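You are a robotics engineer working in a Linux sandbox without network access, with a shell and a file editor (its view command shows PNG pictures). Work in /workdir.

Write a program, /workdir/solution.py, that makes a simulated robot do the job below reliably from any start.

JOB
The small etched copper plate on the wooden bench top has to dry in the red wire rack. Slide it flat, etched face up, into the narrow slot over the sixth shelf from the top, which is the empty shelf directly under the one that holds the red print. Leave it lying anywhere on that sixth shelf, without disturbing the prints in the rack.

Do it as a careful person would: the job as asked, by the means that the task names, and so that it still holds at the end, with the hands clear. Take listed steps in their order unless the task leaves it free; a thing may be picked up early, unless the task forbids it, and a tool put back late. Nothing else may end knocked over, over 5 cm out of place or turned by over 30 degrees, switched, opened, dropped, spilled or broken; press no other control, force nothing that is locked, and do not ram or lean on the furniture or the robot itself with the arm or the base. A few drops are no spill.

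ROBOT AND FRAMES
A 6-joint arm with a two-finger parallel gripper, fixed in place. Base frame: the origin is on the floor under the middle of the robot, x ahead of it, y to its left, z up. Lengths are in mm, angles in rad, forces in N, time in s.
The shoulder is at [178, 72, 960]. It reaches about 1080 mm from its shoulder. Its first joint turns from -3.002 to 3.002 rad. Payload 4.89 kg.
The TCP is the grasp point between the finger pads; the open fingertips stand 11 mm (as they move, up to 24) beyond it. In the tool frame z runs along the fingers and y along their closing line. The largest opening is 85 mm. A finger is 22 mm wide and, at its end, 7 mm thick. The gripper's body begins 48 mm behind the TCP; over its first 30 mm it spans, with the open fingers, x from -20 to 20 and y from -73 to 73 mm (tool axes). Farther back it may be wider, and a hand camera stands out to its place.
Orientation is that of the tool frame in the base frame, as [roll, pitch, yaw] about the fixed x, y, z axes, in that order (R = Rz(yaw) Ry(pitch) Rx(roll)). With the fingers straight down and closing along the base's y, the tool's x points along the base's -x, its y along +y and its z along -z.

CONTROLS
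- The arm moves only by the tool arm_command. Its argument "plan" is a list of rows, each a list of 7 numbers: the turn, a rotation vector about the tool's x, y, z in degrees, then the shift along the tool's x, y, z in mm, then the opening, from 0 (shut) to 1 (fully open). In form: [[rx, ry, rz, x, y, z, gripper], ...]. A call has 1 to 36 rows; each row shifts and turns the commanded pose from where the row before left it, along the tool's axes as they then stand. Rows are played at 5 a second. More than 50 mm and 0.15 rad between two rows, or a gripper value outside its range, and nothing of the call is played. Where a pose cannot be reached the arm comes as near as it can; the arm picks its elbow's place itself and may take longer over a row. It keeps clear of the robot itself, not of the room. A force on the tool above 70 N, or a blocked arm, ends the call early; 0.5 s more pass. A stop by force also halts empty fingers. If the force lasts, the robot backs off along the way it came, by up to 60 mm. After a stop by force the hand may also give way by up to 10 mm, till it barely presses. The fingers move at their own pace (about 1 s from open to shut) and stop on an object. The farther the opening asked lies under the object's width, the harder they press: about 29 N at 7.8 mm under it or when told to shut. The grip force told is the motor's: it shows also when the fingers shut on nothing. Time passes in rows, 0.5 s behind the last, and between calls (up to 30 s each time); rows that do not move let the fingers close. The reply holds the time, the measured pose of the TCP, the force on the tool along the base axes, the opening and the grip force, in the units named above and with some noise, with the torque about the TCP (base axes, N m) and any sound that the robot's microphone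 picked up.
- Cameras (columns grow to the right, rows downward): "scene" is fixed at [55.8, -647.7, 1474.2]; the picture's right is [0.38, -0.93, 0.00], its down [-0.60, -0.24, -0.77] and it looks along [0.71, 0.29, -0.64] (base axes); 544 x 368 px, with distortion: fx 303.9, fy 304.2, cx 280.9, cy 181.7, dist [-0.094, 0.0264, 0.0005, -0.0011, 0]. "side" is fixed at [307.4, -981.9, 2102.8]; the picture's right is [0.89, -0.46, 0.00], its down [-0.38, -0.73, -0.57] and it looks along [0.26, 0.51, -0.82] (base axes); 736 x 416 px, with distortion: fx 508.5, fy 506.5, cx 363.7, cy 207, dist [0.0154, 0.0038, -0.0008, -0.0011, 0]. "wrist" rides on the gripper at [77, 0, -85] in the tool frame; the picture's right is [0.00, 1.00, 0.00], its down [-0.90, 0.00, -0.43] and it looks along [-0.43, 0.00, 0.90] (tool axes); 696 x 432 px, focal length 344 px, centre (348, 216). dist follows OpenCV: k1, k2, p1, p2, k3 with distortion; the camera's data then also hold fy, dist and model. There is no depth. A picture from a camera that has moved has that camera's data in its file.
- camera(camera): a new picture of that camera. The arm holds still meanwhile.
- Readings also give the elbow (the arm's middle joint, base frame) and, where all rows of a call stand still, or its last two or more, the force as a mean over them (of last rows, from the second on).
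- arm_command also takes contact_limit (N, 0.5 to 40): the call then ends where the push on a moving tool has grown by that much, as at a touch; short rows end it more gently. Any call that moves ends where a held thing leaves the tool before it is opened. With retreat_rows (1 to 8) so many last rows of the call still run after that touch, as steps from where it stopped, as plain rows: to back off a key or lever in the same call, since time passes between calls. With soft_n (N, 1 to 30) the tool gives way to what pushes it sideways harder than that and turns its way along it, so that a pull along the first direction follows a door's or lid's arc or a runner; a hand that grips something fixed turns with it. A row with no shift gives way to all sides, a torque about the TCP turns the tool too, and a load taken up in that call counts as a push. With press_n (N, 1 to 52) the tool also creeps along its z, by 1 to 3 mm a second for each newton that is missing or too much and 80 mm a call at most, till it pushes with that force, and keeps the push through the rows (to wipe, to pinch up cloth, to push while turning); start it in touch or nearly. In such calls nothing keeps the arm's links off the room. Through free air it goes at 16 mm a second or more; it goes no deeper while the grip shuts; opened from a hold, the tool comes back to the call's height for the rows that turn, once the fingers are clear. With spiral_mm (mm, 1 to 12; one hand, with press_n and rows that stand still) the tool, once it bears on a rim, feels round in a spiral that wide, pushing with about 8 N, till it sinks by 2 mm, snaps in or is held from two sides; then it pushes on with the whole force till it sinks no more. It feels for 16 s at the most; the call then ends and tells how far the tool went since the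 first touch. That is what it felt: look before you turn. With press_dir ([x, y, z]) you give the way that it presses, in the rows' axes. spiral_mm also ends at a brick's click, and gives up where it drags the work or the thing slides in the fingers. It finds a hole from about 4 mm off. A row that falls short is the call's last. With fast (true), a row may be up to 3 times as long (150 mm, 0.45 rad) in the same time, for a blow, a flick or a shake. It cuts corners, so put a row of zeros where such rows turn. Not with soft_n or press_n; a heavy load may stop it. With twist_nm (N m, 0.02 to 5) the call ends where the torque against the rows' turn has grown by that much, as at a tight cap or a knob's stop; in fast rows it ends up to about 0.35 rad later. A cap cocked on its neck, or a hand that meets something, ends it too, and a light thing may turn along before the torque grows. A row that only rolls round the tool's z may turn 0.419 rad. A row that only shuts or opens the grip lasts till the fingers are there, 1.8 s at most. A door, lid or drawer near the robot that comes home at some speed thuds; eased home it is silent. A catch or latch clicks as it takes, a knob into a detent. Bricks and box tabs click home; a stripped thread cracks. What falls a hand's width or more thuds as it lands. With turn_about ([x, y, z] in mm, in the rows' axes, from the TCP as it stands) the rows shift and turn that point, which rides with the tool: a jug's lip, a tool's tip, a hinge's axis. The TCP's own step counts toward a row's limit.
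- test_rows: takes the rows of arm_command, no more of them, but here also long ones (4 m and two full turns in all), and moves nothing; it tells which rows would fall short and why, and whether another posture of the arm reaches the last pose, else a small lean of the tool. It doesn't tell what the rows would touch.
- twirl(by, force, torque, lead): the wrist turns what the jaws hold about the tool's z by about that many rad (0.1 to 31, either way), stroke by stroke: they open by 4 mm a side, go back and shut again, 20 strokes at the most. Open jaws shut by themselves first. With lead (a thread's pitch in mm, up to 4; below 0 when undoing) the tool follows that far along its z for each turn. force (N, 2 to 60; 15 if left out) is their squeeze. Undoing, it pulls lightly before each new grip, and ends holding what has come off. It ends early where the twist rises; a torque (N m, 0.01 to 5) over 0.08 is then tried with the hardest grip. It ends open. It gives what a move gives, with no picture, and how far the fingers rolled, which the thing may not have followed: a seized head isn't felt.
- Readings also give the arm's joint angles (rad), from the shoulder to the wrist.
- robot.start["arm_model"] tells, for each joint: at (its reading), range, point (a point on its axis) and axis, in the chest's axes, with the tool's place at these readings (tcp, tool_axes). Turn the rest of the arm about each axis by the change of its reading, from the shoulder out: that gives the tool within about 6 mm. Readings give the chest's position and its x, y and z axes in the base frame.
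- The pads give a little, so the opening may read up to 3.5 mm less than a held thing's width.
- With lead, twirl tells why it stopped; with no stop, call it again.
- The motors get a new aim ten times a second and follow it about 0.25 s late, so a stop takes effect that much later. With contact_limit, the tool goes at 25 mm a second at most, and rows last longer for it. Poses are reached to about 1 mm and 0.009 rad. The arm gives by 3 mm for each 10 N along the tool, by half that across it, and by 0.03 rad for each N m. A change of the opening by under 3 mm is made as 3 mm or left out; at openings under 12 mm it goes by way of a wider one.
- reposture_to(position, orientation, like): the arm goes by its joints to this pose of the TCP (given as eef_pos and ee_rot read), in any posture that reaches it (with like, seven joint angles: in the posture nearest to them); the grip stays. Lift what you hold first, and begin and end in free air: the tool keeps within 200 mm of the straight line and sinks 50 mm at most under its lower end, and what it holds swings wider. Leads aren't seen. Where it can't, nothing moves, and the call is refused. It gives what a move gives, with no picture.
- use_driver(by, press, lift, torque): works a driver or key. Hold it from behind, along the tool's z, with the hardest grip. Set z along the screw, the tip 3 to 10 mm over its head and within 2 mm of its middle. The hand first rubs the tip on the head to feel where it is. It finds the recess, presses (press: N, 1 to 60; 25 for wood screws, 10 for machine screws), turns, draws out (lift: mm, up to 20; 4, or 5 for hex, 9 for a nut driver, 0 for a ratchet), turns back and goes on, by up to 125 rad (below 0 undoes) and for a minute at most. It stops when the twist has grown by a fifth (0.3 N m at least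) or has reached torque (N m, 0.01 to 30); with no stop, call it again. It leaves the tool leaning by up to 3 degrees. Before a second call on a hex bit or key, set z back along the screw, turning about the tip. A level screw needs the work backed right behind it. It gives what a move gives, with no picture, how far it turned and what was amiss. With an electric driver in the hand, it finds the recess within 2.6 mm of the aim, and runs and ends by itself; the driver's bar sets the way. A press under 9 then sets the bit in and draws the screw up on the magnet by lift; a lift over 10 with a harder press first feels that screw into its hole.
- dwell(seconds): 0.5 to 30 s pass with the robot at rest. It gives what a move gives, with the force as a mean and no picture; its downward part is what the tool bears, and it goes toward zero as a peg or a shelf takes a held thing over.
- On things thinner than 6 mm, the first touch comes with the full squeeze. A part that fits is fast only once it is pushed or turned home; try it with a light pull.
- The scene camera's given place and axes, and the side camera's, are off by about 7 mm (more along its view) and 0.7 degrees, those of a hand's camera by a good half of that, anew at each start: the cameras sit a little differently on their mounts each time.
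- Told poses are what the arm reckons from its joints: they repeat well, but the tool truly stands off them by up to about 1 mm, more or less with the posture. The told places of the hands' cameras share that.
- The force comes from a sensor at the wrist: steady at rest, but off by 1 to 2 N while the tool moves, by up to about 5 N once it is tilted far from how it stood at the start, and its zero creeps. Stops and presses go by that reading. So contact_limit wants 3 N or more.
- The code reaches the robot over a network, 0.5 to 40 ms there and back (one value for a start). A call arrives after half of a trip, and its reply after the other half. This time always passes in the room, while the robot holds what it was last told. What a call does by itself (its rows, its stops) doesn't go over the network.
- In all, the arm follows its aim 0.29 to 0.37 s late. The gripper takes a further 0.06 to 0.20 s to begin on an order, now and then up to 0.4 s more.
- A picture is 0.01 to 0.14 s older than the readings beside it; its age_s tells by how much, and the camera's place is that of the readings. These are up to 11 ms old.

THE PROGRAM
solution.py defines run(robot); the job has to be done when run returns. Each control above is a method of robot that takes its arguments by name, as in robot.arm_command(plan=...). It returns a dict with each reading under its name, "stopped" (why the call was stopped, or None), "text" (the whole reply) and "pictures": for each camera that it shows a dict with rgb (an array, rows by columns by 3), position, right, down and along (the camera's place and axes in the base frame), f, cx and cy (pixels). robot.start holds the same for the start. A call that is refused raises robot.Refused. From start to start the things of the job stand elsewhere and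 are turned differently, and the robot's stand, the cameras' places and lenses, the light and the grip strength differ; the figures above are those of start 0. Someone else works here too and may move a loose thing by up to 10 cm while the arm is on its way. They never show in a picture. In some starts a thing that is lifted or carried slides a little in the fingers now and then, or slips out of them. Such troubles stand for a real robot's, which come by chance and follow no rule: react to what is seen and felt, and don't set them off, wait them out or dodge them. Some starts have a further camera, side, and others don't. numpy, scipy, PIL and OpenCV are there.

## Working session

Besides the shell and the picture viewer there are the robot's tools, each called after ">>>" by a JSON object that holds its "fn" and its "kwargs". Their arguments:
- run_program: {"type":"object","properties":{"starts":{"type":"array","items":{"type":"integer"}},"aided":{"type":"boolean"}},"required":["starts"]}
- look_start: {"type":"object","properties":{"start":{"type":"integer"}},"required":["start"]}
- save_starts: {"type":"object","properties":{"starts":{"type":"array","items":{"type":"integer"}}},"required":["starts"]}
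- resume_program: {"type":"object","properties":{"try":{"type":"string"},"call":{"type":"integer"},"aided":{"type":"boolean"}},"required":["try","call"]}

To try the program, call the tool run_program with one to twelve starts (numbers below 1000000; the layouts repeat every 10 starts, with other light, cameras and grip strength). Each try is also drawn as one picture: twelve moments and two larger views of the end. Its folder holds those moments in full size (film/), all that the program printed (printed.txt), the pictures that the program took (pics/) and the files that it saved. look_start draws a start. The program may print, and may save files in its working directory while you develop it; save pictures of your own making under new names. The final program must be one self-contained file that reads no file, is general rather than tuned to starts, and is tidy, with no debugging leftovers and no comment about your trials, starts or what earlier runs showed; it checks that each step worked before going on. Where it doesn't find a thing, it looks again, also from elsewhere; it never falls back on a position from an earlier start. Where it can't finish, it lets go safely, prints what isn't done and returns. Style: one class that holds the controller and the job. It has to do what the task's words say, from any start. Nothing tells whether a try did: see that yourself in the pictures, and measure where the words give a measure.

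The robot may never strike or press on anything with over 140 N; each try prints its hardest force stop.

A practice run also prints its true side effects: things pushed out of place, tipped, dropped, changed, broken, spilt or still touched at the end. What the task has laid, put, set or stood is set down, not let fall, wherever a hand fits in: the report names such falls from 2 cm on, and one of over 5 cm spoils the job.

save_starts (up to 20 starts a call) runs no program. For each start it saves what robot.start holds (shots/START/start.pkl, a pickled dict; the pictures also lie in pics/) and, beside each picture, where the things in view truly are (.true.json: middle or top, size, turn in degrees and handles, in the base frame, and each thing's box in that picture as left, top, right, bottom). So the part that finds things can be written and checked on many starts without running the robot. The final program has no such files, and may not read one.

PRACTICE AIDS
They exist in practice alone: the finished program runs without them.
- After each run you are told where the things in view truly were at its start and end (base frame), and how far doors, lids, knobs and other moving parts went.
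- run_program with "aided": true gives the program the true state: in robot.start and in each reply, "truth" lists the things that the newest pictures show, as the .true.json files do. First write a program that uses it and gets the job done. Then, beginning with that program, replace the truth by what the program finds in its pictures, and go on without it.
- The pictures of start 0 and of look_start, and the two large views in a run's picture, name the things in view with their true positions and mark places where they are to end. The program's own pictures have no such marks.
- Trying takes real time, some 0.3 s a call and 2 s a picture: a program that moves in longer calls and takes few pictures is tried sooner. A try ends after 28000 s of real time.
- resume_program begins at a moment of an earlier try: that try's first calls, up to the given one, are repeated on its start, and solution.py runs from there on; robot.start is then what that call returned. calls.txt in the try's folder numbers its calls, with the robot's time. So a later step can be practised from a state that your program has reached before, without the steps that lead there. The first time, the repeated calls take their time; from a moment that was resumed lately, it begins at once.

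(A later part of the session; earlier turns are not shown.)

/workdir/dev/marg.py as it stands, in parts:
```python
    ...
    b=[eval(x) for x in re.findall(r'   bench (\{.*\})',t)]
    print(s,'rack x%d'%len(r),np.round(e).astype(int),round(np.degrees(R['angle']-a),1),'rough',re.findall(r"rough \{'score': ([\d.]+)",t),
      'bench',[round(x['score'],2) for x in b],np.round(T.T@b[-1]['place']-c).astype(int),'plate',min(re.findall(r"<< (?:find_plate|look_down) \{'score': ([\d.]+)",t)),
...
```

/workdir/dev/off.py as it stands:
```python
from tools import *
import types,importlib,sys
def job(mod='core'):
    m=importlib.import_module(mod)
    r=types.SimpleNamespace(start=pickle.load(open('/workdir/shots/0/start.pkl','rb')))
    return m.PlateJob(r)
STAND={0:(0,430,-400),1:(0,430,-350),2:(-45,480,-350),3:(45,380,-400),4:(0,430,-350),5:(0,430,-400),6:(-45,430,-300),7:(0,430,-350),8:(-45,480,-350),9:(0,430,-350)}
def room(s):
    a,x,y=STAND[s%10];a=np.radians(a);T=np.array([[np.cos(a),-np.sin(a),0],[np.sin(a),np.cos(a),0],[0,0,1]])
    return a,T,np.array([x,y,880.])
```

```bash
cd /workdir; grep -E '^(>>|<<)|truth|short|SOUND|REFUSED|OUT OF' runs/017_start85/out.txt | grep -v '>> look_down' | uniq | cut -c1-130 | awk '{printf "%s | ", $0} END{print ""}' | sed "s/'score': //g; s/'place': //g; s/'angle': //g; s/  */ /g"
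```

```text
 truth [566.0, -555.0, 881.0] -118.0 0 | << rack_bearing 0.018529827074518418 | truth [566.0, -555.0, 881.0] -118.0 0 | << measure_rack {[678.906, 20.697, 974.0], -0.007, 'width': 540.0} | >> find_bench | truth [566.0, -555.0, 881.0] -118.0 0 | >> find_plate | truth [566.0, -555.0, 881.0] -118.0 0 | << plate_in {0.899, [564.105, -557.855, 872.0], 1.095} | << find_plate {0.899, [564.105, -557.855, 872.0], 1.095} | truth [566.0, -555.0, 881.0] -118.0 0 | << plate_in {0.964, [566.141, -557.259, 872.0], 1.095} | << look_down {0.964, [566.141, -557.259, 872.0], 1.095} | >> drag | truth [566.0, -555.0, 881.0] -118.0 0 | << drag True | truth [565.0, -417.0, 881.0] -118.0 0 | << plate_in {0.93, [564.188, -420.467, 872.0], 1.08} | << look_down {0.93, [564.188, -420.467, 872.0], 1.08} | >> pick_up | >> change_posture -1.3 | truth [565.0, -417.0, 881.0] -118.0 0 | << plate_in {0.531, [576.794, -434.007, 872.0], 1.08} | >> let_go | << pick_up False | >> change_posture | >> find_plate | truth [583.0, -484.0, 881.0] -119.0 0 | << plate_in {0.866, [580.819, -486.267, 872.0], 1.08} | << find_plate {0.866, [580.819, -486.267, 872.0], 1.08} | truth [583.0, -484.0, 881.0] -119.0 0 | << plate_in {0.931, [582.142, -486.974, 872.0], 1.08} | << look_down {0.931, [582.142, -486.974, 872.0], 1.08} | >> drag | truth [583.0, -484.0, 881.0] -119.0 0 | << drag True | truth [580.0, -417.0, 881.0] -119.0 0 | << plate_in {0.965, [579.661, -420.289, 872.0], 1.08} | << look_down {0.965, [579.661, -420.289, 872.0], 1.08} | >> pick_up | >> change_posture -1.3 | truth [580.0, -417.0, 881.0] -119.0 0 | << plate_in {0.502, [591.894, -431.928, 872.0], 1.035} | << pick_up True | >> carry_in | << carry_in True | >> set_down | >> let_go | truth [689.0, 62.0, 980.0] -47.0 0 | >> push_edge 43.1 -55.0 |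 truth [725.0, 57.0, 980.0] -32.0 0 | >> stroke 38.2 15.0 44.0 | truth [752.0, 57.0, 980.0] -32.0 0 | >> stroke 12.0 22.0 44.0 | truth [773.0, 56.0, 980.0] -32.0 0 | 
```

```bash
cd /workdir; cat -n dev/core.py
```

```text
     1	"""Put the etched copper plate on the sixth shelf of the red drying rack.
     2	
     3	The plate is wider than the jaws and too thin to pinch off the bench, so the shut
     4	fingers slide it part way over the end of the bench, where it is taken by its faces.
     5	It is carried flat into the slot, set down, and slid in until it lies wholly on the
     6	shelf. Lengths are in mm, angles in rad, and all places in the base frame.
     7	"""
     8	from types import SimpleNamespace
     9	
    10	import cv2
    11	import numpy as np
    12	from scipy import ndimage, optimize, signal, spatial
    13	from scipy.sparse import csgraph
    14	from scipy.spatial.transform import Rotation
    15	
    16	UP = np.array([0.0, 0.0, 1.0])
    17	
    18	
    19	class PlateJob:
    20	    """The arm's controller, its vision and the job."""
    21	
    22	    PLATE = np.array([100.0, 130.0])
    23	    THICKNESS = 3.0
    24	    SHELF_NUMBER = 6
    25	    BAR_RADIUS = 4.0
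    26	    INSET = 17.0        # the plate is taken with its middle this far inside the bench's end
    27	    SLANT = 0.3         # and with the fingers this far off square to that end, to spare the wrist
    28	    HOME_DEPTH = 20.0   # the whole plate is to lie this far behind the face of the shelf's front bar
    29	    DEEPEST = 44.0      # the fingertips go no farther into the slot
    30	
    31	    TIP = np.array([11.0, 7.0, 24.0])       # a corner of the shut fingertips, in the tool frame
    32	    CAMERA = np.array([77.0, 0.0, -85.0])
    33	    WRIST = 242.0                           # from the TCP back to the wrist's axis
    34	    # Balls that wrap the camera and the knuckles of the shut hand: x, y, z and radius.
    35	    HAND = np.array([[77, 0, -85, 42], [0, 30, -40, 30], [0, -30, -40, 30], [0, 35, -80, 38], [0, -35, -80, 38]])
    36	    # A finger in the wrist picture, with a margin, in focal lengths from the centre.
    37	    OPEN_FINGER = np.array([[0.29, 0.11], [0.5, 0.11], [0.78, 0.43], [1.05, 0.5], [1.05, 0.66], [0.45, 0.66],
    38	                            [0.29, 0.35]])
    39	    SHUT_FINGER = np.array([[0.0, 0.04], [0.12, 0.04], [0.17, 0.26], [0.32, 0.28], [0.9, 0.66], [0.0, 0.66]])
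    40	
    41	    def __init__(self, robot):
    42	        self.robot = robot
    43	        self.reply = robot.start
    44	        self.opening = 1.0
    45	        self.pivot = np.array([*robot.start["arm_model"]["point"][0][:2], 0.0])
    46	        self.rack = None
    47	        self.bench = None
    48	        self.clutter = None     # points of what stands on the bench
    49	        self.plate_top = None   # the felt height of the plate's face on the bench
    50	        self.way_back = []      # poses that lead a held plate back to the bench
    51	
    52	    # ---------------------------------------------------------------- geometry
    53	
    54	    @staticmethod
    55	    def heading(angle):
    56	        return np.array([np.cos(angle), np.sin(angle), 0.0])
    57	
    58	    @staticmethod
    59	    def turn(angle):
    60	        return Rotation.from_euler("z", angle).as_matrix()
    61	
    62	    @staticmethod
    63	    def angle_of(vector):
    64	        return float(np.arctan2(vector[1], vector[0]))
    65	
    66	    @staticmethod
    67	    def hanging(angle, lean=0.0):
    68	        """Tool axes with the fingers down, leaning towards `angle`; the camera is behind them."""
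    69	        return Rotation.from_euler("xyz", [np.pi, lean, angle + np.pi]).as_matrix()
    70	
    71	    @staticmethod
    72	    def level(angle, dip=0.0):
    73	        """Tool axes with the fingers along `angle`, one over the other; the camera is to their right."""
    74	        return Rotation.from_euler("xyz", [-np.pi / 2 - dip, 0.0, angle - np.pi / 2]).as_matrix()
    75	
    76	    def point(self, frame, ahead=0.0, left=0.0, up=0.0):
    77	        """A point given from a frame, which is a place and an angle about the vertical."""
    78	        return frame.place + self.turn(frame.angle) @ [ahead, left, up]
    79	
    80	    def within(self, frame, points):
    81	        """How far points lie ahead of, left of and over a frame."""
    82	        return (points - frame.place) @ self.turn(frame.angle)
    83	
    84	    def grid(self, centre, reach, cell, angle):
    85	        """A level square of points round `centre`; its first index runs along `angle`."""
    86	        steps = np.arange(-reach, reach + cell / 2, cell)
    87	        return (centre + steps[:, None, None] * self.heading(angle)
    88	                + steps[None, :, None] * self.heading(angle + np.pi / 2))
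    89	
    90	    def lookout(self, bearing, radius, height, lean):
    91	        return self.pivot + radius * self.heading(bearing) + height * UP, self.hanging(bearing, lean)
    92	
    93	    # ------------------------------------------------------------------ motion
    94	
    95	    @property
    96	    def tcp(self):
    97	        return np.array(self.reply["eef_pos"], float)
    98	
    99	    @property
   100	    def axes(self):
   101	        return Rotation.from_euler("xyz", self.reply["ee_rot"]).as_matrix()
   102	
   103	    @property
   104	    def bearing(self):
   105	        return self.angle_of(self.tcp - self.pivot)
   106	
   107	    def rows(self, way, step, swivel):
   108	        """Rows that lead through the poses of `way`, each a place and tool axes."""
   109	        place, axes, rows = self.tcp, self.axes, []
   110	        for goal, goal_axes in way:
   111	            twist = Rotation.from_matrix(axes.T @ goal_axes).as_rotvec()
   112	            count = int(max(np.linalg.norm(goal - place) / step, np.linalg.norm(twist) / swivel)) + 1
   113	            for _ in range(count):
   114	                shift = axes.T @ (goal - place) / count
   115	                rows.append([*np.degrees(twist / count).tolist(), *shift.tolist(), self.opening])
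   116	                axes = axes @ Rotation.from_rotvec(twist / count).as_matrix()
   117	            place = goal
   118	        return rows
   119	
   120	    def reachable(self, way):
   121	        sparse_way = way[::-(len(way) // 30 + 1)][::-1]
   122	        return "would fall short" not in self.robot.test_rows(plan=self.rows(sparse_way, np.inf, np.inf))
   123	
   124	    def follow(self, way, step=45.0, swivel=0.14, **options):
   125	        """Go through the poses of `way`; tell whether that went without a stop."""
   126	        rows = self.rows(way, step, swivel)
   127	        for first in range(0, len(rows), 36):
   128	            self.reply = self.robot.arm_command(plan=rows[first:first + 36], **options)
   129	            if self.reply["stopped"]:
   130	                return False
   131	        return True
   132	
   133	    def move(self, way, step=45.0, swivel=0.14, **options):
   134	        """Go through the poses of `way`, which has to be free."""
   135	        if not self.follow(way, step, swivel, **options) or np.linalg.norm(self.tcp - way[-1][0]) > 20:
   136	            raise RuntimeError("the arm did not get where it was sent")
   137	
   138	    def feel(self, goal, axes, step=2.0):
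   139	        """Creep towards `goal`; tell whether the hand met something, twice at the same place."""
   140	        back, met = (self.tcp - goal) / np.linalg.norm(self.tcp - goal), np.inf
   141	        for _ in range(6):
   142	            if self.follow([(goal, axes)], step, contact_limit=4):
   143	                return False
   144	            if np.linalg.norm(self.tcp - met) < 2:
   145	                return True
   146	            met = self.tcp
   147	            self.follow([(met + 4 * back, axes)])
   148	        return False
   149	
   150	    def set_opening(self, opening):
   151	        self.opening = opening
   152	        self.reply = self.robot.arm_command(plan=[[0, 0, 0, 0, 0, 0, opening]] * 2)
   153	
   154	    def slide(self, shifts, axes, force, step):
   155	        """Bear down on what the fingertips touch, and slide it through shifts from where it lies."""
   156	        press = dict(press_n=force, press_dir=(axes.T @ -UP).tolist())
   157	        self.reply = self.robot.arm_command(plan=[[0, 0, 0, 0, 0, 0, self.opening]] * 3, **press)
   158	        self.follow([(self.tcp + shift, self.axes) for shift in shifts], step, **press)
   159	
   160	    def arc(self, goal, goal_axes):
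   161	        """Poses that lead to a goal by swinging round the first joint."""
   162	        ends = [self.tcp - self.pivot, goal - self.pivot]
   163	        polar = np.array([[self.angle_of(p), np.hypot(*p[:2]), p[2]] for p in ends])
   164	        first = self.turn(-polar[0, 0]) @ self.axes
   165	        twist = Rotation.from_matrix(first.T @ self.turn(-polar[1, 0]) @ goal_axes).as_rotvec()
   166	        way = []
   167	        for t in np.linspace(0, 1, int(abs(polar[1, 0] - polar[0, 0]) / 0.1) + 2)[1:]:
   168	            bearing, radius, height = polar[0] + t * (polar[1] - polar[0])
   169	            way.append((self.pivot + radius * self.heading(bearing) + height * UP,
   170	                        self.turn(bearing) @ first @ Rotation.from_rotvec(t * twist).as_matrix()))
   171	        return way
   172	
   173	    def clear_of_rack(self, way):
   174	        if self.rack is None:
   175	            return True
   176	        hand = self.within(self.rack, np.array([place - back * axes[:, 2] for place, axes in way
   177	                                                for back in (0, self.WRIST / 2, self.WRIST)]))
   178	        return np.hypot(hand[:, 0].clip(max=0), (abs(hand[:, 1]) - self.rack.width / 2).clip(0)).min() > 90
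   179	
   180	    def swing(self, poses):
   181	        """Swing to the first of `poses` that is in reach and clear of the rack; tell whether there was one."""
   182	        for pose in poses:
   183	            way = self.arc(*pose)
   184	            if self.clear_of_rack(way) and self.reachable(way):
   185	                self.move(way)
   186	                return True
   187	        return False
   188	
   189	    def change_posture(self, angle=None):
   190	        """Flip the wrist in free air: to level fingers along `angle`, or else back to hanging ones."""
   191	        stand = SimpleNamespace(place=self.pivot, angle=max(self.rack.angle - np.pi / 2, -1.5))
   192	        wrist, outward = self.point(stand, 220, 134, 1200), stand.angle + 1.2
   193	        upright = self.point(stand, 320, 134, 1060), self.hanging(stand.angle)
   194	
   195	        def fan(first, last):
   196	            return [(wrist + self.WRIST * self.heading(a), self.level(a)) for a in np.linspace(first, last, 8)]
   197	
   198	        def flip(pose, wrist_joints):
   199	            self.reply = self.robot.reposture_to(
   200	                position=pose[0].tolist(), orientation=Rotation.from_matrix(pose[1]).as_euler("xyz").tolist(),
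   201	                like=[stand.angle, -0.6, 0.0, 2.3, *wrist_joints])
   202	
   203	        if angle is None:
   204	            self.move(fan(self.angle_of(self.axes[:, 2]), outward))
   205	            flip(upright, [1.7, np.pi / 2, 0.0])
   206	        else:
   207	            self.move(self.arc(*upright))
   208	            flip(fan(outward, angle)[0], [0.1, -0.4, np.pi / 2])
   209	            self.move(fan(outward, angle))
   210	        if (self.reply["joint angles"][5] > 0) != (angle is None):
   211	            raise RuntimeError("the wrist did not flip")
   212	
   213	    # ---------------------------------------------------------------- pictures
   214	
   215	    def snap(self, wide=True):
   216	        """A wrist picture, taken with the fingers wide open unless they are at work."""
   217	        if wide and self.reply["grip_width"] < 83:
   218	            self.set_opening(1.0)
   219	        return self.prepare(self.robot.camera(camera="wrist")["pictures"]["wrist"], wide)
   220	
   221	    def prepare(self, picture, wide=True):
   222	        """A picture with its logarithmic colours, its redness and the mask of what the fingers leave free."""
   223	        view = dict(picture)
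   224	        view["axes"] = np.array([view["right"], view["down"], view["along"]], float)
   225	        view["colour"] = np.log(cv2.GaussianBlur(view["rgb"].astype(np.float32), (0, 0), 0.7) + 8)
   226	        red, yellow = self.tints(view["colour"])
   227	        view["redness"] = red - np.maximum(yellow, 0)
   228	        view["free"] = np.ones(red.shape, np.uint8)
   229	        finger = self.OPEN_FINGER if wide else self.SHUT_FINGER
   230	        for side in (1, -1):
   231	            cv2.fillPoly(view["free"], np.int32([finger * [side, 1] * view["f"] + [view["cx"], view["cy"]]]), 0)
   232	        return view
   233	
   234	    @staticmethod
   235	    def tints(colour):
   236	        """Red over green, and green over blue."""
   237	        return colour[..., 0] - colour[..., 1], colour[..., 1] - colour[..., 2]
   238	
   239	    @staticmethod
   240	    def sample(view, points, layer="colour"):
   241	        """A layer of a view at a grid of points, and which of the points the view shows."""
   242	        local = np.float32((points - view["position"]) @ view["axes"].T)
   243	        depth = np.maximum(local[..., 2], 1e-3)
   244	        column = np.float32(np.clip(view["cx"] - 0.5 + view["f"] * local[..., 0] / depth, -9, 9999))
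   245	        row = np.float32(np.clip(view["cy"] - 0.5 + view["f"] * local[..., 1] / depth, -9, 9999))
   246	        return (cv2.remap(view[layer], column, row, cv2.INTER_LINEAR, borderMode=cv2.BORDER_REPLICATE),
   247	                cv2.remap(view["free"], column, row, cv2.INTER_NEAREST) > 0)
   248	
   249	    @staticmethod
   250	    def shifted(image, cells, axis):
   251	        """The image as read so many cells farther along an axis."""
   252	        return ndimage.shift(image, -cells * np.eye(2)[axis], order=0)
   253	
   254	    @staticmethod
   255	    def peak(scores, points, angle):
   256	        """The frame at the best of the scores."""
   257	        best = np.unravel_index(np.argmax(scores), scores.shape)
   258	        return SimpleNamespace(score=scores[best], place=points[best], angle=angle)
   259	
   260	    @staticmethod
   261	    def best(fits):
   262	        return max(fits, key=lambda fit: fit.score)
   263	
   264	    # -------------------------------------------------------- finding the rack
   265	
   266	    @staticmethod
   267	    def red_rays(view):
   268	        """Directions in which a view shows thin red things."""
   269	        ridge = cv2.morphologyEx(view["redness"], cv2.MORPH_TOPHAT, np.ones((15, 15), np.uint8))
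   270	        row, column = np.nonzero((ridge > 0.22) & (view["redness"] > 0.17) & (view["free"] > 0))
   271	        return np.column_stack([(column + 0.5 - view["cx"]) / view["f"], (row + 0.5 - view["cy"]) / view["f"],
   272	                                np.ones(len(row))]) @ view["axes"]
< truncated lines 274-519 >
...head, 0) + np.maximum(left + self.INSET, 0)
   519	        costs = 1 + (np.maximum(45 - room, 0) / 6) ** 2 + brink ** 2
   520	        tree = spatial.KDTree(nodes)
   521	        links = tree.sparse_distance_matrix(tree, 25, output_type="coo_matrix")
   522	        links.data *= costs[links.row] + costs[links.col]
   523	        onward = csgraph.dijkstra(links.tocsr(), indices=1, return_predecessors=True)[1]
   524	        path = [0]
   525	        while path[-1] > 1 or len(path) == 1:
   526	            path.append(onward[path[-1]])
   527	        if path[-1] < 0:
   528	            raise RuntimeError("there is no way to the bench's end")
   529	        return nodes[path]
   530	
   531	    def pressing_axes(self, path):
   532	        """Tool axes with which the shut fingers can follow `path` while the hand clears the clutter."""
   533	        bearing = self.angle_of(path[0] - self.pivot)
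   534	        options = []
   535	        for lean in (0.0, 0.2, 0.35, 0.5):
   536	            for twist in np.linspace(-1.5, 1.5, 7):
   537	                axes = self.hanging(bearing, lean) @ self.turn(twist)
   538	                balls = path[:, None] + (self.HAND[:, :3] - self.TIP[2] * UP) @ axes.T
   539	                gaps = np.linalg.norm(balls[:, :, None] - self.clutter, axis=-1) - self.HAND[:, 3:]
   540	                options.append((gaps.min(initial=25) - 3 * abs(twist) - 40 * lean, axes))
   541	        for _, axes in sorted(options, key=lambda option: -option[0]):
   542	            places = np.vstack([path[0] + 120 * UP, path]) - self.TIP[2] * axes[:, 2]
   543	            if self.reachable([(place, axes) for place in places]):
   544	                return axes
   545	        raise RuntimeError("the plate is out of reach")
   546	
   547	    def drag(self, plate, path):
   548	        """Press the shut fingers on the plate's middle and slide it along `path`; tell whether it was there."""
   549	        axes = self.pressing_axes(path)
   550	        touch = path[0] - self.TIP[2] * axes[:, 2]
   551	        self.opening = 0.0
   552	        self.move([(touch + 120 * UP, axes)])
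   553	        self.set_opening(0.0)
   554	        self.move([(touch + 25 * UP, axes)], 25)
   555	        if not self.feel(touch - 20 * UP, axes, 3):
   556	            raise RuntimeError("the fingers felt no plate")
   557	        self.plate_top = self.tcp[2] - self.TIP @ abs(axes[2])
   558	        under = np.append(plate.place[:2], self.plate_top)
   559	        seen = self.outline_fit([self.snap(wide=False)], under, 130, 1, plate.angle, hidden=0.8)
   560	        there = seen.score > 0.5 and np.linalg.norm(seen.place - under) < 14
   561	        if there:
   562	            shifts = path - path[0]
   563	            # The plate lags behind the hand by the arm's give.
   564	            shifts[-1] += 3 * self.heading(self.angle_of(path[-1] - path[-2]))
   565	            self.slide(shifts, axes, 12, 8)
   566	            self.plate_top = self.tcp[2] - self.TIP @ abs(axes[2])
   567	        self.move([(self.tcp + 125 * UP, axes)], 25)
   568	        return there
   569	
   570	    def look_down(self, place):
   571	        """The plate as seen from close over the place where it should be, or None."""
   572	        self.opening = 1.0
   573	        leaning = [self.hanging(self.bench.angle - np.pi / 4, lean) for lean in (0.0, 0.2, 0.4, 0.6)]
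   574	        if not self.swing((place + 145 * axes[:, 2] / axes[2, 2], axes) for axes in leaning):
   575	            raise RuntimeError("the plate is out of reach")
   576	        seen = self.plate_in([self.snap()], place, 100)
   577	        return seen if seen.score > 0.6 else None
   578	
   579	    def bring_to_edge(self):
   580	        """Slide the plate till it juts out over the bench's end; give it as it then lies."""
   581	        expected = self.find_plate().place
   582	        for _ in range(12):
   583	            plate = self.look_down(expected)
   584	            if plate is None or np.linalg.norm(plate.place - expected) > 25:
   585	                expected = (plate or self.find_plate()).place
   586	                continue
   587	            ahead, left, _ = self.within(self.bench, plate.place)
   588	            if self.plate_top and abs(left + self.INSET) < 5 and 70 < ahead < 170:
   589	                return plate
   590	            path = self.route(plate, self.point(self.bench, np.clip(ahead, 90, 150), -self.INSET, self.THICKNESS))
   591	            expected = path[-1] if self.drag(plate, path) else plate.place
   592	        raise RuntimeError("the plate did not come to the bench's end")
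   593	
   594	    # ---------------------------------------------------- carrying the plate
   595	
   596	    @property
   597	    def holding(self):
   598	        return self.opening == 0 and self.reply["grip_width"] > 0.8
   599	
   600	    def pick_up(self, plate):
   601	        """Take the plate by its faces where it juts out, and lift it; tell whether it is held."""
   602	        angle = self.bench.angle - np.pi / 2 + self.SLANT
   603	        self.change_posture(angle)
   604	        aslant = self.level(angle, 0.55)
   605	        self.move([(plate.place - 190 * aslant[:, 2], aslant)])
   606	        seen = self.plate_in([self.snap()], plate.place, 100)
   607	        if seen.score > 0.5 and np.linalg.norm(seen.place - plate.place) > 25:
   608	            return False
   609	        axes, forward = self.level(angle), self.heading(angle)
   610	        inset = -self.within(self.bench, plate.place)[1]
   611	        at_edge = plate.place - forward * (self.TIP[2] + (inset + self.TIP[0] * np.sin(self.SLANT)) / np.cos(self.SLANT))
   612	        at_edge[2] = self.plate_top - 0.5
   613	        self.opening = 0.3
   614	        self.move([(at_edge - 95 * forward + 40 * UP, axes), (at_edge - 95 * forward, axes)], 30)
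   615	        self.move([(at_edge - 15 * forward, axes)], 15)
   616	        if self.feel(at_edge + 14 * forward, axes):
   617	            grip = self.tcp - 3 * forward
   618	            grip[2] = at_edge[2]
   619	            self.move([(grip, axes)])
   620	            self.set_opening(0.0)
   621	            self.way_back = [(grip, axes)]
   622	            self.follow([(grip + 12 * UP, axes)], 4)
   623	            if self.holding:
   624	                return True
   625	        self.let_go()
   626	        return False
   627	
   628	    def carry_in(self):
   629	        """Carry the plate flat into the slot, over the shelf; tell whether it is still held."""
   630	        height = 32
   631	
   632	        def before_rack(distance, left, turn):
   633	            return self.point(self.rack, -distance, left, height), self.level(self.rack.angle + turn)
   634	
   635	        lifted = np.append(self.tcp[:2], self.rack.place[2] + height), self.way_back[0][1]
   636	        for left in (40, 0, 90, -50):
   637	            # The hand comes square to the rack only at the last, which keeps the wrist off the shoulder.
   638	            way = [lifted, before_rack(170, -310, -1.0), before_rack(165, left - 70, -0.55),
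   639	                   before_rack(self.TIP[2] + 22, left, 0)]
   640	            if self.reachable(way):
   641	                break
   642	        else:
   643	            raise RuntimeError("the slot is out of reach")
   644	        for pose, step in zip(way, (15, 25, 25, 12)):
   645	            arrived = self.follow([pose], step, 0.06)
   646	            if not self.holding:
   647	                self.let_go()
   648	                return False
   649	            if not arrived:
   650	                raise RuntimeError("the plate met something on its way")
   651	            self.way_back.append(pose)
   652	        return True
   653	
   654	    def set_down(self):
   655	        """Lay the plate on the shelf as far in as the lower finger lets it go, and let go."""
   656	        over, axes = self.way_back[-1]
   657	        inward = axes[:, 2]
   658	        if not self.feel(over - 40 * UP, axes):
   659	            raise RuntimeError("the plate felt no shelf")
   660	        rest = self.tcp[2]
   661	        for height in (rest + 1.5, rest - 1.5, rest - 4):
   662	            start = np.append(over[:2], height)
   663	            self.move([(start, axes)], 10)
   664	            if self.feel(start + 36 * inward, axes):
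   665	                break
   666	        else:
   667	            raise RuntimeError("the lower finger felt no front bar")
   668	        rest = min(rest, height)
   669	        self.rack.place = self.point(self.rack, self.within(self.rack, self.tcp)[0] + self.TIP[2], 0,
   670	                                     rest - self.THICKNESS / 2 - self.rack.place[2])
   671	        self.move([(np.append(self.tcp[:2], rest) - 1.5 * inward, axes)])
   672	        self.way_back = []
   673	        self.let_go()
   674	
   675	    def let_go(self):
   676	        """Take a held plate back to the bench; open the level fingers and draw them back."""
   677	        if self.holding and self.way_back:
   678	            self.follow(self.way_back[::-1], 12, 0.06)
   679	        self.way_back = []
   680	        self.set_opening(0.25)
   681	        self.follow([(self.tcp - 95 * self.heading(self.angle_of(self.axes[:, 2])), self.axes)], 15)
   682	
   683	    # --------------------------------------------- sliding the plate home
   684	
   685	    def plate_on_shelf(self, view, left):
   686	        """Depth and leftward place of each square mm of the copper patch that lies on the shelf."""
   687	        bar = self.point(self.rack, self.BAR_RADIUS, left, -self.BAR_RADIUS)
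   688	        redness, seen = self.sample(view, self.grid(bar, 250, 1, self.rack.angle)[215:286], "redness")
   689	        bar_seen_at = np.argmax(ndimage.gaussian_filter1d(np.percentile(redness * seen, 88, axis=1), 4)) - 35
   690	        points = self.grid(self.point(self.rack, 60, left), 170, 1, self.rack.angle)
   691	        colour, seen = self.sample(view, points)
   692	        red = self.tints(colour)[0]
   693	        copper = seen & (red > np.median(red[seen]) + 0.15) & (self.sample(view, points, "redness")[0] < 0.35)
   694	        patches = ndimage.label(ndimage.binary_opening(copper, np.ones((11, 11))))[0]
   695	        largest = patches == np.argmax(np.bincount(patches.ravel(), patches.ravel() > 0))
   696	        patch = ndimage.binary_fill_holes(ndimage.binary_dilation(largest, iterations=5, mask=copper))
   697	        return self.within(self.rack, points[patch])[:, :2] - [bar_seen_at, 0]
   698	
   699	    def look_in(self, left):
   700	        """Look into the slot till the whole plate shows; give the patch that it covers."""
   701	        for aside, dip in ((-35, 0.4), (-70, 0.3), (0, 0.48)):
   702	            axes = self.level(self.rack.angle, dip)
   703	            self.opening = 1.0
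   704	            self.move([(self.point(self.rack, 65, left + aside) - 200 * axes[:, 2], axes)])
   705	            patch = self.plate_on_shelf(self.snap(), left)
   706	            if 0.9 < len(patch) / self.PLATE.prod() < 1.4:
   707	                return patch
   708	        raise RuntimeError("the plate is not seen on the shelf")
   709	
   710	    def push_edge(self, left, depth):
   711	        """Push the plate by its outer edge, with level fingers, as far as the front bar."""
   712	        axes = self.level(self.rack.angle)
   713	        first, last = (self.point(self.rack, ahead - self.TIP[2], left, -1) for ahead in (min(depth, -40) - 35, -1))
   714	        self.opening = 0.0
   715	        self.move([(first - 20 * axes[:, 2], axes)], 25)
   716	        self.set_opening(0.0)
   717	        self.move([(first, axes)])
   718	        self.follow([(last, axes)], 5, contact_limit=10)
   719	        self.move([(first, axes)], 20)
   720	
   721	    def stroke(self, left, first, last):
   722	        """Press the fingertips on the plate at one depth in the slot, and slide it to another."""
   723	        axes = self.level(self.rack.angle, 0.21)
   724	
   725	        def tip_at(depth, height):
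   726	            return self.point(self.rack, depth, left, self.THICKNESS + height) - axes @ (self.TIP * [0, 1, 1])
   727	
   728	        self.opening = 0.0
   729	        self.move([(tip_at(-80, 14), axes)], 25)
   730	        self.set_opening(0.0)
   731	        self.move([(tip_at(first, 10), axes)], 15)
   732	        if self.feel(tip_at(first, -8), axes):
   733	            self.slide([(last - first) * self.heading(self.rack.angle)], axes, 10, 3)
   734	        self.move([(self.tcp + 12 * UP - 2 * axes[:, 2], axes)])
   735	        self.move([(tip_at(-80, 14), axes)], 15)
   736	
   737	    def push_home(self):
   738	        """Work the plate in until all of it lies behind the front bar."""
   739	        left = self.within(self.rack, self.tcp)[1]
   740	        for _ in range(9):
   741	            deep, across = self.look_in(left).T
   742	            left = across.mean()
   743	            depths = np.array([deep[abs(across - left - lane) < 1].min(initial=np.inf) for lane in range(-90, 91)])
   744	            if depths.min() > self.HOME_DEPTH:
   745	                return
   746	            # For each lane of a fingertip's width, where the plate begins under its middle and at the nearest.
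   747	            nearest = ndimage.minimum_filter1d(depths, 23)
   748	            lanes = [lane for lane in range(45, 136) if nearest[lane] > -20]
   749	            if 90 not in lanes:
   750	                self.push_edge(left, depths.min())
   751	                continue
   752	            lane = min(lanes, key=lambda k: max(depths[k - 6:k + 7].max(), 6) + 0.1 * abs(k - 90))
   753	            first = np.clip(depths[lane - 6:lane + 7].max() + 9, 14, self.DEEPEST - 6)
   754	            self.stroke(left + lane - 90, first, self.DEEPEST)
   755	        raise RuntimeError("the plate does not lie wholly on the shelf")
   756	
   757	    # ----------------------------------------------------------------- the job
   758	
   759	    def shelve(self):
   760	        self.find_bench(self.find_rack())
   761	        for _ in range(4):
   762	            if self.pick_up(self.bring_to_edge()) and self.carry_in():
   763	                self.set_down()
   764	                self.push_home()
   765	                return
   766	            self.move([(self.tcp + 150 * UP, self.axes)])
   767	            self.opening = 1.0
   768	            self.change_posture()
   769	        raise RuntimeError("the plate did not stay in the fingers")
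   770	
   771	    def run(self):
   772	        try:
   773	            self.shelve()
   774	            print("The plate lies on the sixth shelf.")
   775	        except (RuntimeError, self.robot.Refused) as trouble:
   776	            if self.holding and self.way_back:
   777	                self.let_go()
   778	            print(f"Not done: {trouble}.")
   779	
   780	
   781	def run(robot):
   782	    PlateJob(robot).run()
```

```bash
cd /workdir; cat dev/hook.py; ls runs; ls dev; cat dev/sum.py; cat dev/marg.py
```

```text
import pickle as _pk, time as _tm
_F=open('out.txt','w'); _LOG=[]
def _P(*a): print(*a,file=_F,flush=True)
np.set_printoptions(precision=1,suppress=True,linewidth=200)
class _Spy:
    def __init__(s,r): s._r=r; s.start=r.start; s.Refused=r.Refused; s.n=0
    def __getattr__(s,name):
        f=getattr(s._r,name)
        def g(**kw):
            s.n+=1
            try: l=f(**kw)
            except s._r.Refused as e: _P(s.n,name,'REFUSED',e); raise
            if name=='camera': _LOG.append(dict(l['pictures']['wrist'],n=s.n)); _P(s.n,'pic',len(_LOG)-1)
            elif name=='test_rows':
                if 'would fall short' in l: _P(s.n,'test short:',l['text'][:160].replace('\n',' '))
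            else: _P(s.n,name[:4],len(kw.get('plan',[])),[k for k in kw if k in('press_n','contact_limit')] or '','t',l['time'],'p',l['eef_pos'],'F',l['contact_force'],'T',l['wrist_torque'],'w',l['grip_width'],l['finger_force'],'q',np.round(l['joint angles'],2).tolist(),(l['stopped'] or '').replace('stopped in row','STOP').replace(': the force on the tool changed by as much as was asked','@').split('@')[0][:150],('SOUND '+str(l['sound'])) if l.get('sound') else '','OUT OF REACH' if 'out of reach' in l['text'] else '')
            for t in l.get('truth') or []:
                if name=='camera' and t['name']=='etched plate': _P('      truth',t['centre'],t['yaw'],t['tilt'])
            return l
        return g
def _wrap(name):
    f=getattr(PlateJob,name)
    def g(self,*a,**k):
        if name not in ('plate_in','rack_bearing','measure_rack','raised_points','plate_on_shelf'): _P('>>',name,*[np.round(x,1) if isinstance(x,(float,np.ndarray)) and np.size(x)<7 else '' for x in a])
        r=f(self,*a,**k)
        if isinstance(r,SimpleNamespace): _P('<<',name,{k:np.round(v,3).tolist() for k,v in vars(r).items()})
        elif isinstance(r,(bool,float,np.bool_)) or name=='measure_rack': _P('<<',name,r)
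        if name=='find_plate': _P('   bench',{k:np.round(v,3).tolist() for k,v in vars(self.bench).items()},len(self.clutter)); _LOG[-1]['clutter']=self.clutter
        if name=='find_bench': _P('   rough',{k:np.round(v,3).tolist() for k,v in vars(self.bench).items()})
        if name=='plate_on_shelf': _P('   patch',len(r)/13000,r.mean(0),r.min(0),r.max(0)); _LOG[-1]['shelf']=(dict(vars(self.rack)),a[1])
        if name=='set_down': _P('   felt rack',self.rack.place)
        return r
    setattr(PlateJob,name,g)
for _n in 'rack_bearing measure_rack find_bench find_plate plate_in look_down drag change_posture pick_up carry_in set_down let_go plate_on_shelf push_edge stroke'.split(): _wrap(_n)
def run(robot):
    try: PlateJob(_Spy(robot)).run()
    finally: _pk.dump(_LOG,open('log.pkl','wb'))
002_start1
003_start0
004_start5
005_start5
006_start5
007_start5
008_start20
008_start21
008_start22
008_start23
008_start24
008_start25
008_start26
008_start27
008_start28
008_start29
009_start28
010_start30
010_start31
010_start32
010_start33
010_start34
010_start35
010_start36
010_start37
010_start38
010_start39
011_start40
011_start41
011_start42
011_start43
011_start44
011_start45
011_start46
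011_start47
011_start48
011_start49
012_start50
013_start50
014_start50
015_start51
015_start52
015_start53
015_start54
015_start55
015_start56
015_start57
015_start58
015_start59
015_start60
016_start61
016_start62
016_start63
016_start64
016_start65
016_start66
016_start67
016_start68
016_start69
016_start70
017_start71
017_start73
017_start75
017_start76
017_start77
017_start83
017_start85
017_start86
base.py
core.py
core_v1.py
core_v2.py
d1.py
d2.py
e1.py
e2.py
e3.py
e4.py
e5.py
e6.py
e7.py
hook.py
kin.py
kin2.py
marg.py
off.py
pics
probe.py
slip.py
sum.py
t_bench.py
t_cu.py
t_ik.py
t_ik2.py
t_in.py
t_obs.py
t_rack.py
t_rack2.py
t_v.py
t_view.py
t_wood.py
tools.py
touch.py
touch2.py
import sys,re,glob,numpy as np
sys.path.insert(0,'/workdir/dev')
from off import room
for d in sys.argv[1:]:
    s=int(d.split('start')[-1].strip('/')); a,T,c=room(s); print('==',d)
    L=open(d+'/out.txt').read().split('\n'); on=False; out=[]
    for l in L:
        if 'felt rack' in l: on=True; out.append('felt %.1f z %s\n'%((T.T@np.array(l.split('[')[1].strip(']').split(),float))[0]-c[0]-236,l.split()[-1]))
        if not on: continue
        if 'truth' in l:
            m=re.match(r'\s+truth (\[.*\]) (\S+) (\S+)',l); p=T.T@np.array(eval(m[1]))-c-[236,420,0]; y=np.radians(float(m[2]))-a
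            out.append(' [true near %.0f mid %.0f,%.0f yaw %.0f'%(p[0]-50*abs(np.cos(y))-65*abs(np.sin(y)),p[0],p[1],np.degrees(y)%180))
        if 'patch' in l: w=l.replace('[',' ').replace(']',' ').split(); out.append(' seen %s area %.2f]'%(w[4],float(w[1])))
        if l.startswith('>> stroke') or l.startswith('>> push_edge'): out.append(' '+l[3:]+'\n')
    print(''.join(out))
import sys,re,numpy as np
sys.path.insert(0,'/workdir/dev')
from off import room
for d in sys.argv[1:]:
    s=int(d.split('start')[-1].strip('/')); a,T,c=room(s); t=open(d+'/out.txt').read()
    r=[eval(x) for x in re.findall(r'<< measure_rack (.*)',t)]; R=r[-1]; e=T.T@R['place']-c-[236,420,99]
    b=[eval(x) for x in re.findall(r'   bench (\{.*\})',t)]
    print(s,'rack x%d'%len(r),np.round(e).astype(int),round(np.degrees(R['angle']-a),1),'rough',re.findall(r"rough \{'score': ([\d.]+)",t),
      'bench',[round(x['score'],2) for x in b],np.round(T.T@b[-1]['place']-c).astype(int),'plate',min(re.findall(r"<< (?:find_plate|look_down) \{'score': ([\d.]+)",t)),
      'drag',''.join(x[0] for x in re.findall(r'<< drag (\w+)',t)),'pick',''.join(x[0] for x in re.findall(r'<< pick_up (\w+)',t)),'area',[x[:4] for x in re.findall(r'patch ([\d.]+)',t)][-2:],'short',t.count('test short'),'SOUND' in t,'OUT OF' in t)
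```

```bash
cd /workdir; sed -n 272,520p dev/core.py
```

```text
                                np.ones(len(row))]) @ view["axes"]

    def rack_bearing(self, views):
        """The direction in which most thin red things stand."""
        bearings = []
        for view in views:
            rays = self.red_rays(view)
            spread = np.hypot(rays[:, 0], rays[:, 1])
            rays = (rays / spread[:, None])[rays[:, 2] > -1.7 * spread]
            points = view["position"] + 400 * rays - self.pivot
            bearings += np.arctan2(points[:, 1], points[:, 0]).tolist()
        bearings = np.array(bearings)
        if len(bearings) < 500:
            return None
        counts, edges = np.histogram(bearings, 72, (-np.pi, np.pi))
        most = edges[np.argmax(ndimage.gaussian_filter1d(counts.astype(float), 3, mode="wrap"))]
        return float(np.mean(np.percentile(bearings[abs(bearings - most) < 0.7], [5, 95])))

    def rack_front(self, views, bearing):
        """The upright plane in which the shelves' front bars line up, as a frame on the floor."""
        bundles = [self.red_rays(view) for view in views]

        def slopes(angle):
            return [rays[:, 2] / np.maximum(rays @ self.heading(angle), 0.1) for rays in bundles]

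        def sharpness(angle):
            return sum(np.sum(np.histogram(slope, 400, (-1, 1))[0] ** 2.0) for slope in slopes(angle))

        angles = bearing + np.arange(-0.6, 0.6, 0.004)
        facing = angles[np.argmax(ndimage.gaussian_filter1d([sharpness(angle) for angle in angles], 3))]
        normal, rises = self.heading(facing), slopes(facing)

        def agreement(foot):
            total = 0
            for view, rise in zip(views, rises):
                heights = view["position"][2] + normal @ (foot - view["position"]) * rise
                counts = np.histogram(heights, 700, (500, 1900))[0].astype(float)
                counts = ndimage.gaussian_filter1d(counts, 1) - ndimage.gaussian_filter1d(counts, 8)
                total += counts / (np.linalg.norm(counts) + 1)
            return np.linalg.norm(total)

        feet = np.multiply(views[0]["position"], [1, 1, 0]) + np.arange(180, 800, 2.0)[:, None] * normal
        return SimpleNamespace(place=max(feet, key=agreement), angle=facing)

    def bar_ridges(self, views, front, heights, across, change):
        """How much redder each point of the front plane is than those over and under it, by view.

        `change` moves the plane back, turns it and slants its rows, each by so many mm at the rack's side.
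        """
        sideways = self.turn(front.angle) @ [-change[1] / 250, 1, -change[2] / 250]
        points = self.point(front, change[0]) + heights[:, None, None] * UP + across[None, :, None] * sideways
        ridges = []
        for view in views:
            redness, seen = self.sample(view, points, "redness")
            redness = ndimage.gaussian_filter(redness, 1)
            ridge = redness - np.maximum(np.roll(redness, 6, 0), np.roll(redness, -6, 0))
            ridges.append(np.ma.array(np.minimum(ridge, 0.4), mask=~seen))
        return np.ma.stack(ridges, 1)

    def measure_rack(self, views, bearing):
        """A frame in the middle of the upper outer edge of the wanted shelf, facing into the rack."""
        front = self.rack_front(views, bearing)
        heights, across = np.arange(1800, 600, -2.0), np.arange(-450, 450, 6.0)

        def blur(change):
            ridges = self.bar_ridges(views, front, heights, across, change)
            return -np.linalg.norm(ridges.filled(0).sum((1, 2)).clip(0))

        change = optimize.minimize(blur, np.zeros(3), method="Nelder-Mead", options=dict(
            initial_simplex=np.vstack([np.diag([10, 10, 3]), np.zeros(3)]) - 1, xatol=0.3, fatol=1)).x
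        ridges = self.bar_ridges(views, front, heights, across, change)
        counts = (ridges > 0.1).filled(False).sum((1, 2))
        rows = signal.find_peaks(counts, height=0.5 * counts.max(), distance=25)[0]
        if len(rows) < 3:
            return None
        span = ndimage.median_filter((ridges[rows] > 0.08).mean((0, 1)).filled(0), 7) > 0.4
        if span.sum() < 30:
            return None
        drops = heights[rows[0]] - heights[rows]
        step, top = np.polyfit(np.round(drops / np.median(np.diff(drops))), heights[rows], 1)
        ridges = ridges[..., span]
        strength = np.ma.masked_where(ridges.count(2) < 0.3 * span.sum(), np.ma.median(ridges, 2))

        def bar_at(height):
            near = strength[abs(heights - height) < 6].compressed()
            return near.max() if len(near) else np.nan

        while bar_at(top - step) > 0.05:
            top -= step
        shelves = top + step * np.arange(self.SHELF_NUMBER)
        if not (bar_at(top - step) < 0.035 and all(bar_at(height) > 0.05 for height in shelves)):
            return None
        front = SimpleNamespace(place=self.point(front, change[0]), angle=front.angle + change[1] / 250)
        ends = across[span][[0, -1]]
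        return SimpleNamespace(place=self.point(front, -self.BAR_RADIUS, ends.mean(), shelves[-1] + self.BAR_RADIUS),
                               angle=front.angle, width=np.ptp(ends))

    def find_rack(self):
        """Look round for the rack and count its shelves; give the pictures of the surroundings."""
        if np.hypot(*(self.tcp - self.pivot)[:2]) > 520:
            bearing = np.clip(self.bearing, -1.4, 1.4)
            self.swing(self.lookout(bearing, radius, self.tcp[2], 0.3) for radius in (500, 580))
        for bearings in ((-0.8, 0.0, 0.8), (-1.4, -0.4, 0.4, 1.2)):
            around = [self.snap() for bearing in sorted(bearings, reverse=self.bearing > 0)
                      if self.swing(self.lookout(bearing * share, 390, 1170, 0.45) for share in (1, 0.85, 0.7))]
            bearing = self.rack_bearing(around)
            if bearing is None:
                continue
            for aside, lift in ((0.0, 0), (0.15, 30), (-0.15, -20)):
                views = [self.snap() for height, lean in ((1130, 1.13), (1235, 1.13), (1330, 1.33))
                         if self.swing(self.lookout(bearing + aside, radius, height + lift, lean)
                                       for radius in (400, 430))]
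                self.swing([self.lookout(bearing, 400, 1130, 0.45)])
                self.rack = self.measure_rack(views, bearing) if len(views) == 3 else None
                if self.rack:
                    return around
        raise RuntimeError("the rack's shelves were not found")

    # ----------------------------------------------- finding bench and plate

    def corner_fit(self, views, centre, reach, cell, angle):
        """The best fit for the near left corner of a bright, yellowish top that lies level with `centre`."""
        points, run = self.grid(centre, reach, cell, angle), int(150 / cell)
        steps, counts, wood = 0, 0.0, 0
        for view in views:
            colour, seen = self.sample(view, points)
            light = ndimage.gaussian_filter(colour[..., :2].mean(-1), 0.7)
            seen = ndimage.binary_erosion(seen, iterations=2)
            steps += seen * np.tanh(3 * np.array(np.gradient(light)) * [[[1]], [[-1]]])
            wood += seen * np.clip(self.tints(colour)[1] / 0.2, 0, 1)
            counts += seen
        steps = steps / np.maximum(counts, 1.5)
        front = self.shifted(ndimage.uniform_filter1d(steps[0], 2 * run, 1, mode="constant"), -run, 1)
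        end = self.shifted(ndimage.uniform_filter1d(steps[1], 2 * run, 0, mode="constant"), run, 0)
        wood = ndimage.uniform_filter(wood, run) / np.maximum(ndimage.uniform_filter(counts, run), 0.1)
        wood = self.shifted(self.shifted(wood, run // 2, 0), -run // 2, 1)
        return self.peak(np.sqrt(front.clip(0) * end.clip(0)) * wood, points, angle)

    def outline_fit(self, views, centre, reach, cell, angle, hidden=0.0):
        """The best fit for the plate's outline, level with `centre` and with its short side along `angle`.

        A stretch of it that no view shows counts `hidden` times as much as one that is plain to see.
        """
        points, half = self.grid(centre, reach, cell, angle), np.round(self.PLATE / 2 / cell).astype(int)
        steps, counts, copper = 0, 0, 0
        for view in views:
            colour, seen = self.sample(view, points)
            slopes = np.linalg.norm(np.gradient(cv2.GaussianBlur(colour, (0, 0), 0.7), cell, axis=(0, 1)), axis=-1)
            steps += seen * np.tanh(15 * (slopes - slopes[::-1]).clip(0))
            counts += seen
            red = self.tints(colour)[0]
            usual = np.median(red[seen]) if seen.any() else 0
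            copper = np.maximum(copper, seen * np.clip((red - usual) / 0.15, 0, 1))
        steps = steps / np.maximum(counts, 1) + hidden * (counts == 0)
        sides = []
        for axis in (0, 1):
            line = ndimage.uniform_filter1d(steps[axis], 2 * half[1 - axis] - 3, 1 - axis, mode="constant")
            sides += [self.shifted(line, sign * half[axis], axis) for sign in (1, -1)]
        copper = ndimage.uniform_filter(copper, 2 * half - 3)
        return self.peak(np.prod(np.add(sides, 0.02), 0) ** 0.25 * np.clip(0.5 + 2 * copper, 0, 1), points, angle)

    def plate_in(self, views, centre, reach):
        """The best fit for the plate at any turn, with its face level with `centre` and within `reach` of it."""
        rough = self.best(self.outline_fit(views, centre, reach + 90, 2.5, angle)
                          for angle in np.arange(0, np.pi, 0.06))
        return self.best(self.outline_fit(views, rough.place, 110, 1, rough.angle + turn)
                         for turn in np.linspace(-0.045, 0.045, 7))

    def raised_points(self, views, centre):
        """Points over the bench top on whose height the views agree."""
        flat, heights = self.grid(centre, 330, 2, self.bench.angle), np.arange(0, 141, 4.0)

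        def detail(view, points):
            colour, seen = self.sample(view, points)
            fine = cv2.GaussianBlur(colour, (0, 0), 0.6) - cv2.GaussianBlur(colour, (0, 0), 2.5)
            return seen[..., None] * fine / (np.linalg.norm(fine, axis=-1, keepdims=True) + 0.04)

        def overlap(first, second):
            return cv2.GaussianBlur(np.einsum("ijk,ijk->ij", first, second), (0, 0), 3)

        def likeness(first, second):
            return 2 * overlap(first, second) / (overlap(first, first) + overlap(second, second) + 0.06)

        clouds = []
        for view in views:
            own, rise = detail(view, flat), (view["position"] - flat) / (view["position"][2] - centre[2])
            scores = np.array([np.sort([likeness(own, detail(other, flat + height * rise))
                                        for other in views if other is not view], 0)[-2:].mean(0)
                               for height in heights])
            found = heights[scores.argmax(0)]
            sure = (scores.max(0) > np.maximum(scores[:3].max(0) + 0.3, 0.6)) & (found > 12) & (found < heights[-1])
            points = (flat + found[..., None] * rise)[ndimage.binary_opening(sure, iterations=2)]
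            clouds.append(np.unique(np.round(points / 6) * 6, axis=0))
        cloud = np.vstack(clouds)
        sightings = sum(spatial.KDTree(other).query(cloud)[0] < 10 for other in clouds if len(other))
        return np.unique(cloud[np.broadcast_to(sightings, len(cloud)) > 1], axis=0)

    def find_bench(self, views):
        """Find roughly the corner of the bench that is next to the rack."""
        towards_rack = self.angle_of(self.rack.place - self.pivot)
        beside = self.point(self.rack, 0, -500, -self.rack.place[2])
        for aside in (0.85, 1.15, 0.6):
            if self.swing(self.lookout(towards_rack - aside, radius, 1130, 0.3) for radius in (450, 520)):
                views.append(self.snap())
            self.bench = self.best(self.corner_fit(views, beside + height * UP, 600, 6, self.rack.angle)
                                   for height in range(750, 1001, 25))
            if self.bench.score > 0.38:
                return
        raise RuntimeError("the bench was not found")

    def overhead(self, ahead, left, height):
        """Poses that put the camera at a height over a spot of the bench, the most upright first."""
        for lean in (0.05, 0.25, 0.45):
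            for lower in (0, 40):
                axes = self.hanging(self.bench.angle - np.pi / 4, lean)
                yield self.point(self.bench, ahead, left, height - lower - self.bench.place[2]) - axes @ self.CAMERA, axes

    def find_plate(self):
        """Look over the bench from several sides: measure its corner, the plate and what else stands there."""
        spots = np.array([[0, -25, 1270], [10, -170, 1245], [150, -40, 1245], [90, -120, 1200]])
        for shift in ([0, 0, 0], [-30, -70, 20], [40, 30, -20]):
            views = [self.snap() for spot in spots + shift if self.swing(self.overhead(*spot))]
            if len(views) < 3:
                continue
            bench = self.best(self.corner_fit(views, self.point(self.bench, 150, -150, up), 280, 4, self.bench.angle)
                              for up in range(-120, 121, 10))
            bench = self.best(self.corner_fit(views, self.point(bench, 150, -150, up), 200, 2, bench.angle + turn)
                              for up in range(-8, 9, 4) for turn in np.linspace(-0.03, 0.03, 7))
            if bench.score < 0.25:
                continue
            self.bench = bench
            plate = self.plate_in(views, self.point(bench, 190, -230, self.THICKNESS), 260)
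            if plate.score > 0.6:
                self.clutter = self.raised_points(views, self.point(bench, 250, -250))
                return plate
        raise RuntimeError("the plate was not found on the bench")

    # ------------------------------------------ sliding the plate to the edge

    def route(self, plate, goal):
        """Points that lead the plate's middle to `goal`, on the bench and clear of the clutter."""
        lattice = self.grid(self.point(self.bench, 250, -250, self.THICKNESS), 280, 10, self.bench.angle)
        nodes = np.vstack([plate.place, goal, lattice.reshape(-1, 3)])
        offsets = self.within(plate, nodes)[:, None, :2] - self.within(plate, self.clutter)[:, :2]
        room = np.linalg.norm((abs(offsets) - self.PLATE / 2).clip(0), axis=-1).min(1, initial=np.inf)
        ahead, left, _ = self.within(self.bench, nodes).T
        brink = np.maximum(50 - ahead, 0) + np.maximum(left + self.INSET, 0)
        costs = 1 + (np.maximum(45 - room, 0) / 6) ** 2 + brink ** 2
        tree = spatial.KDTree(nodes)
```

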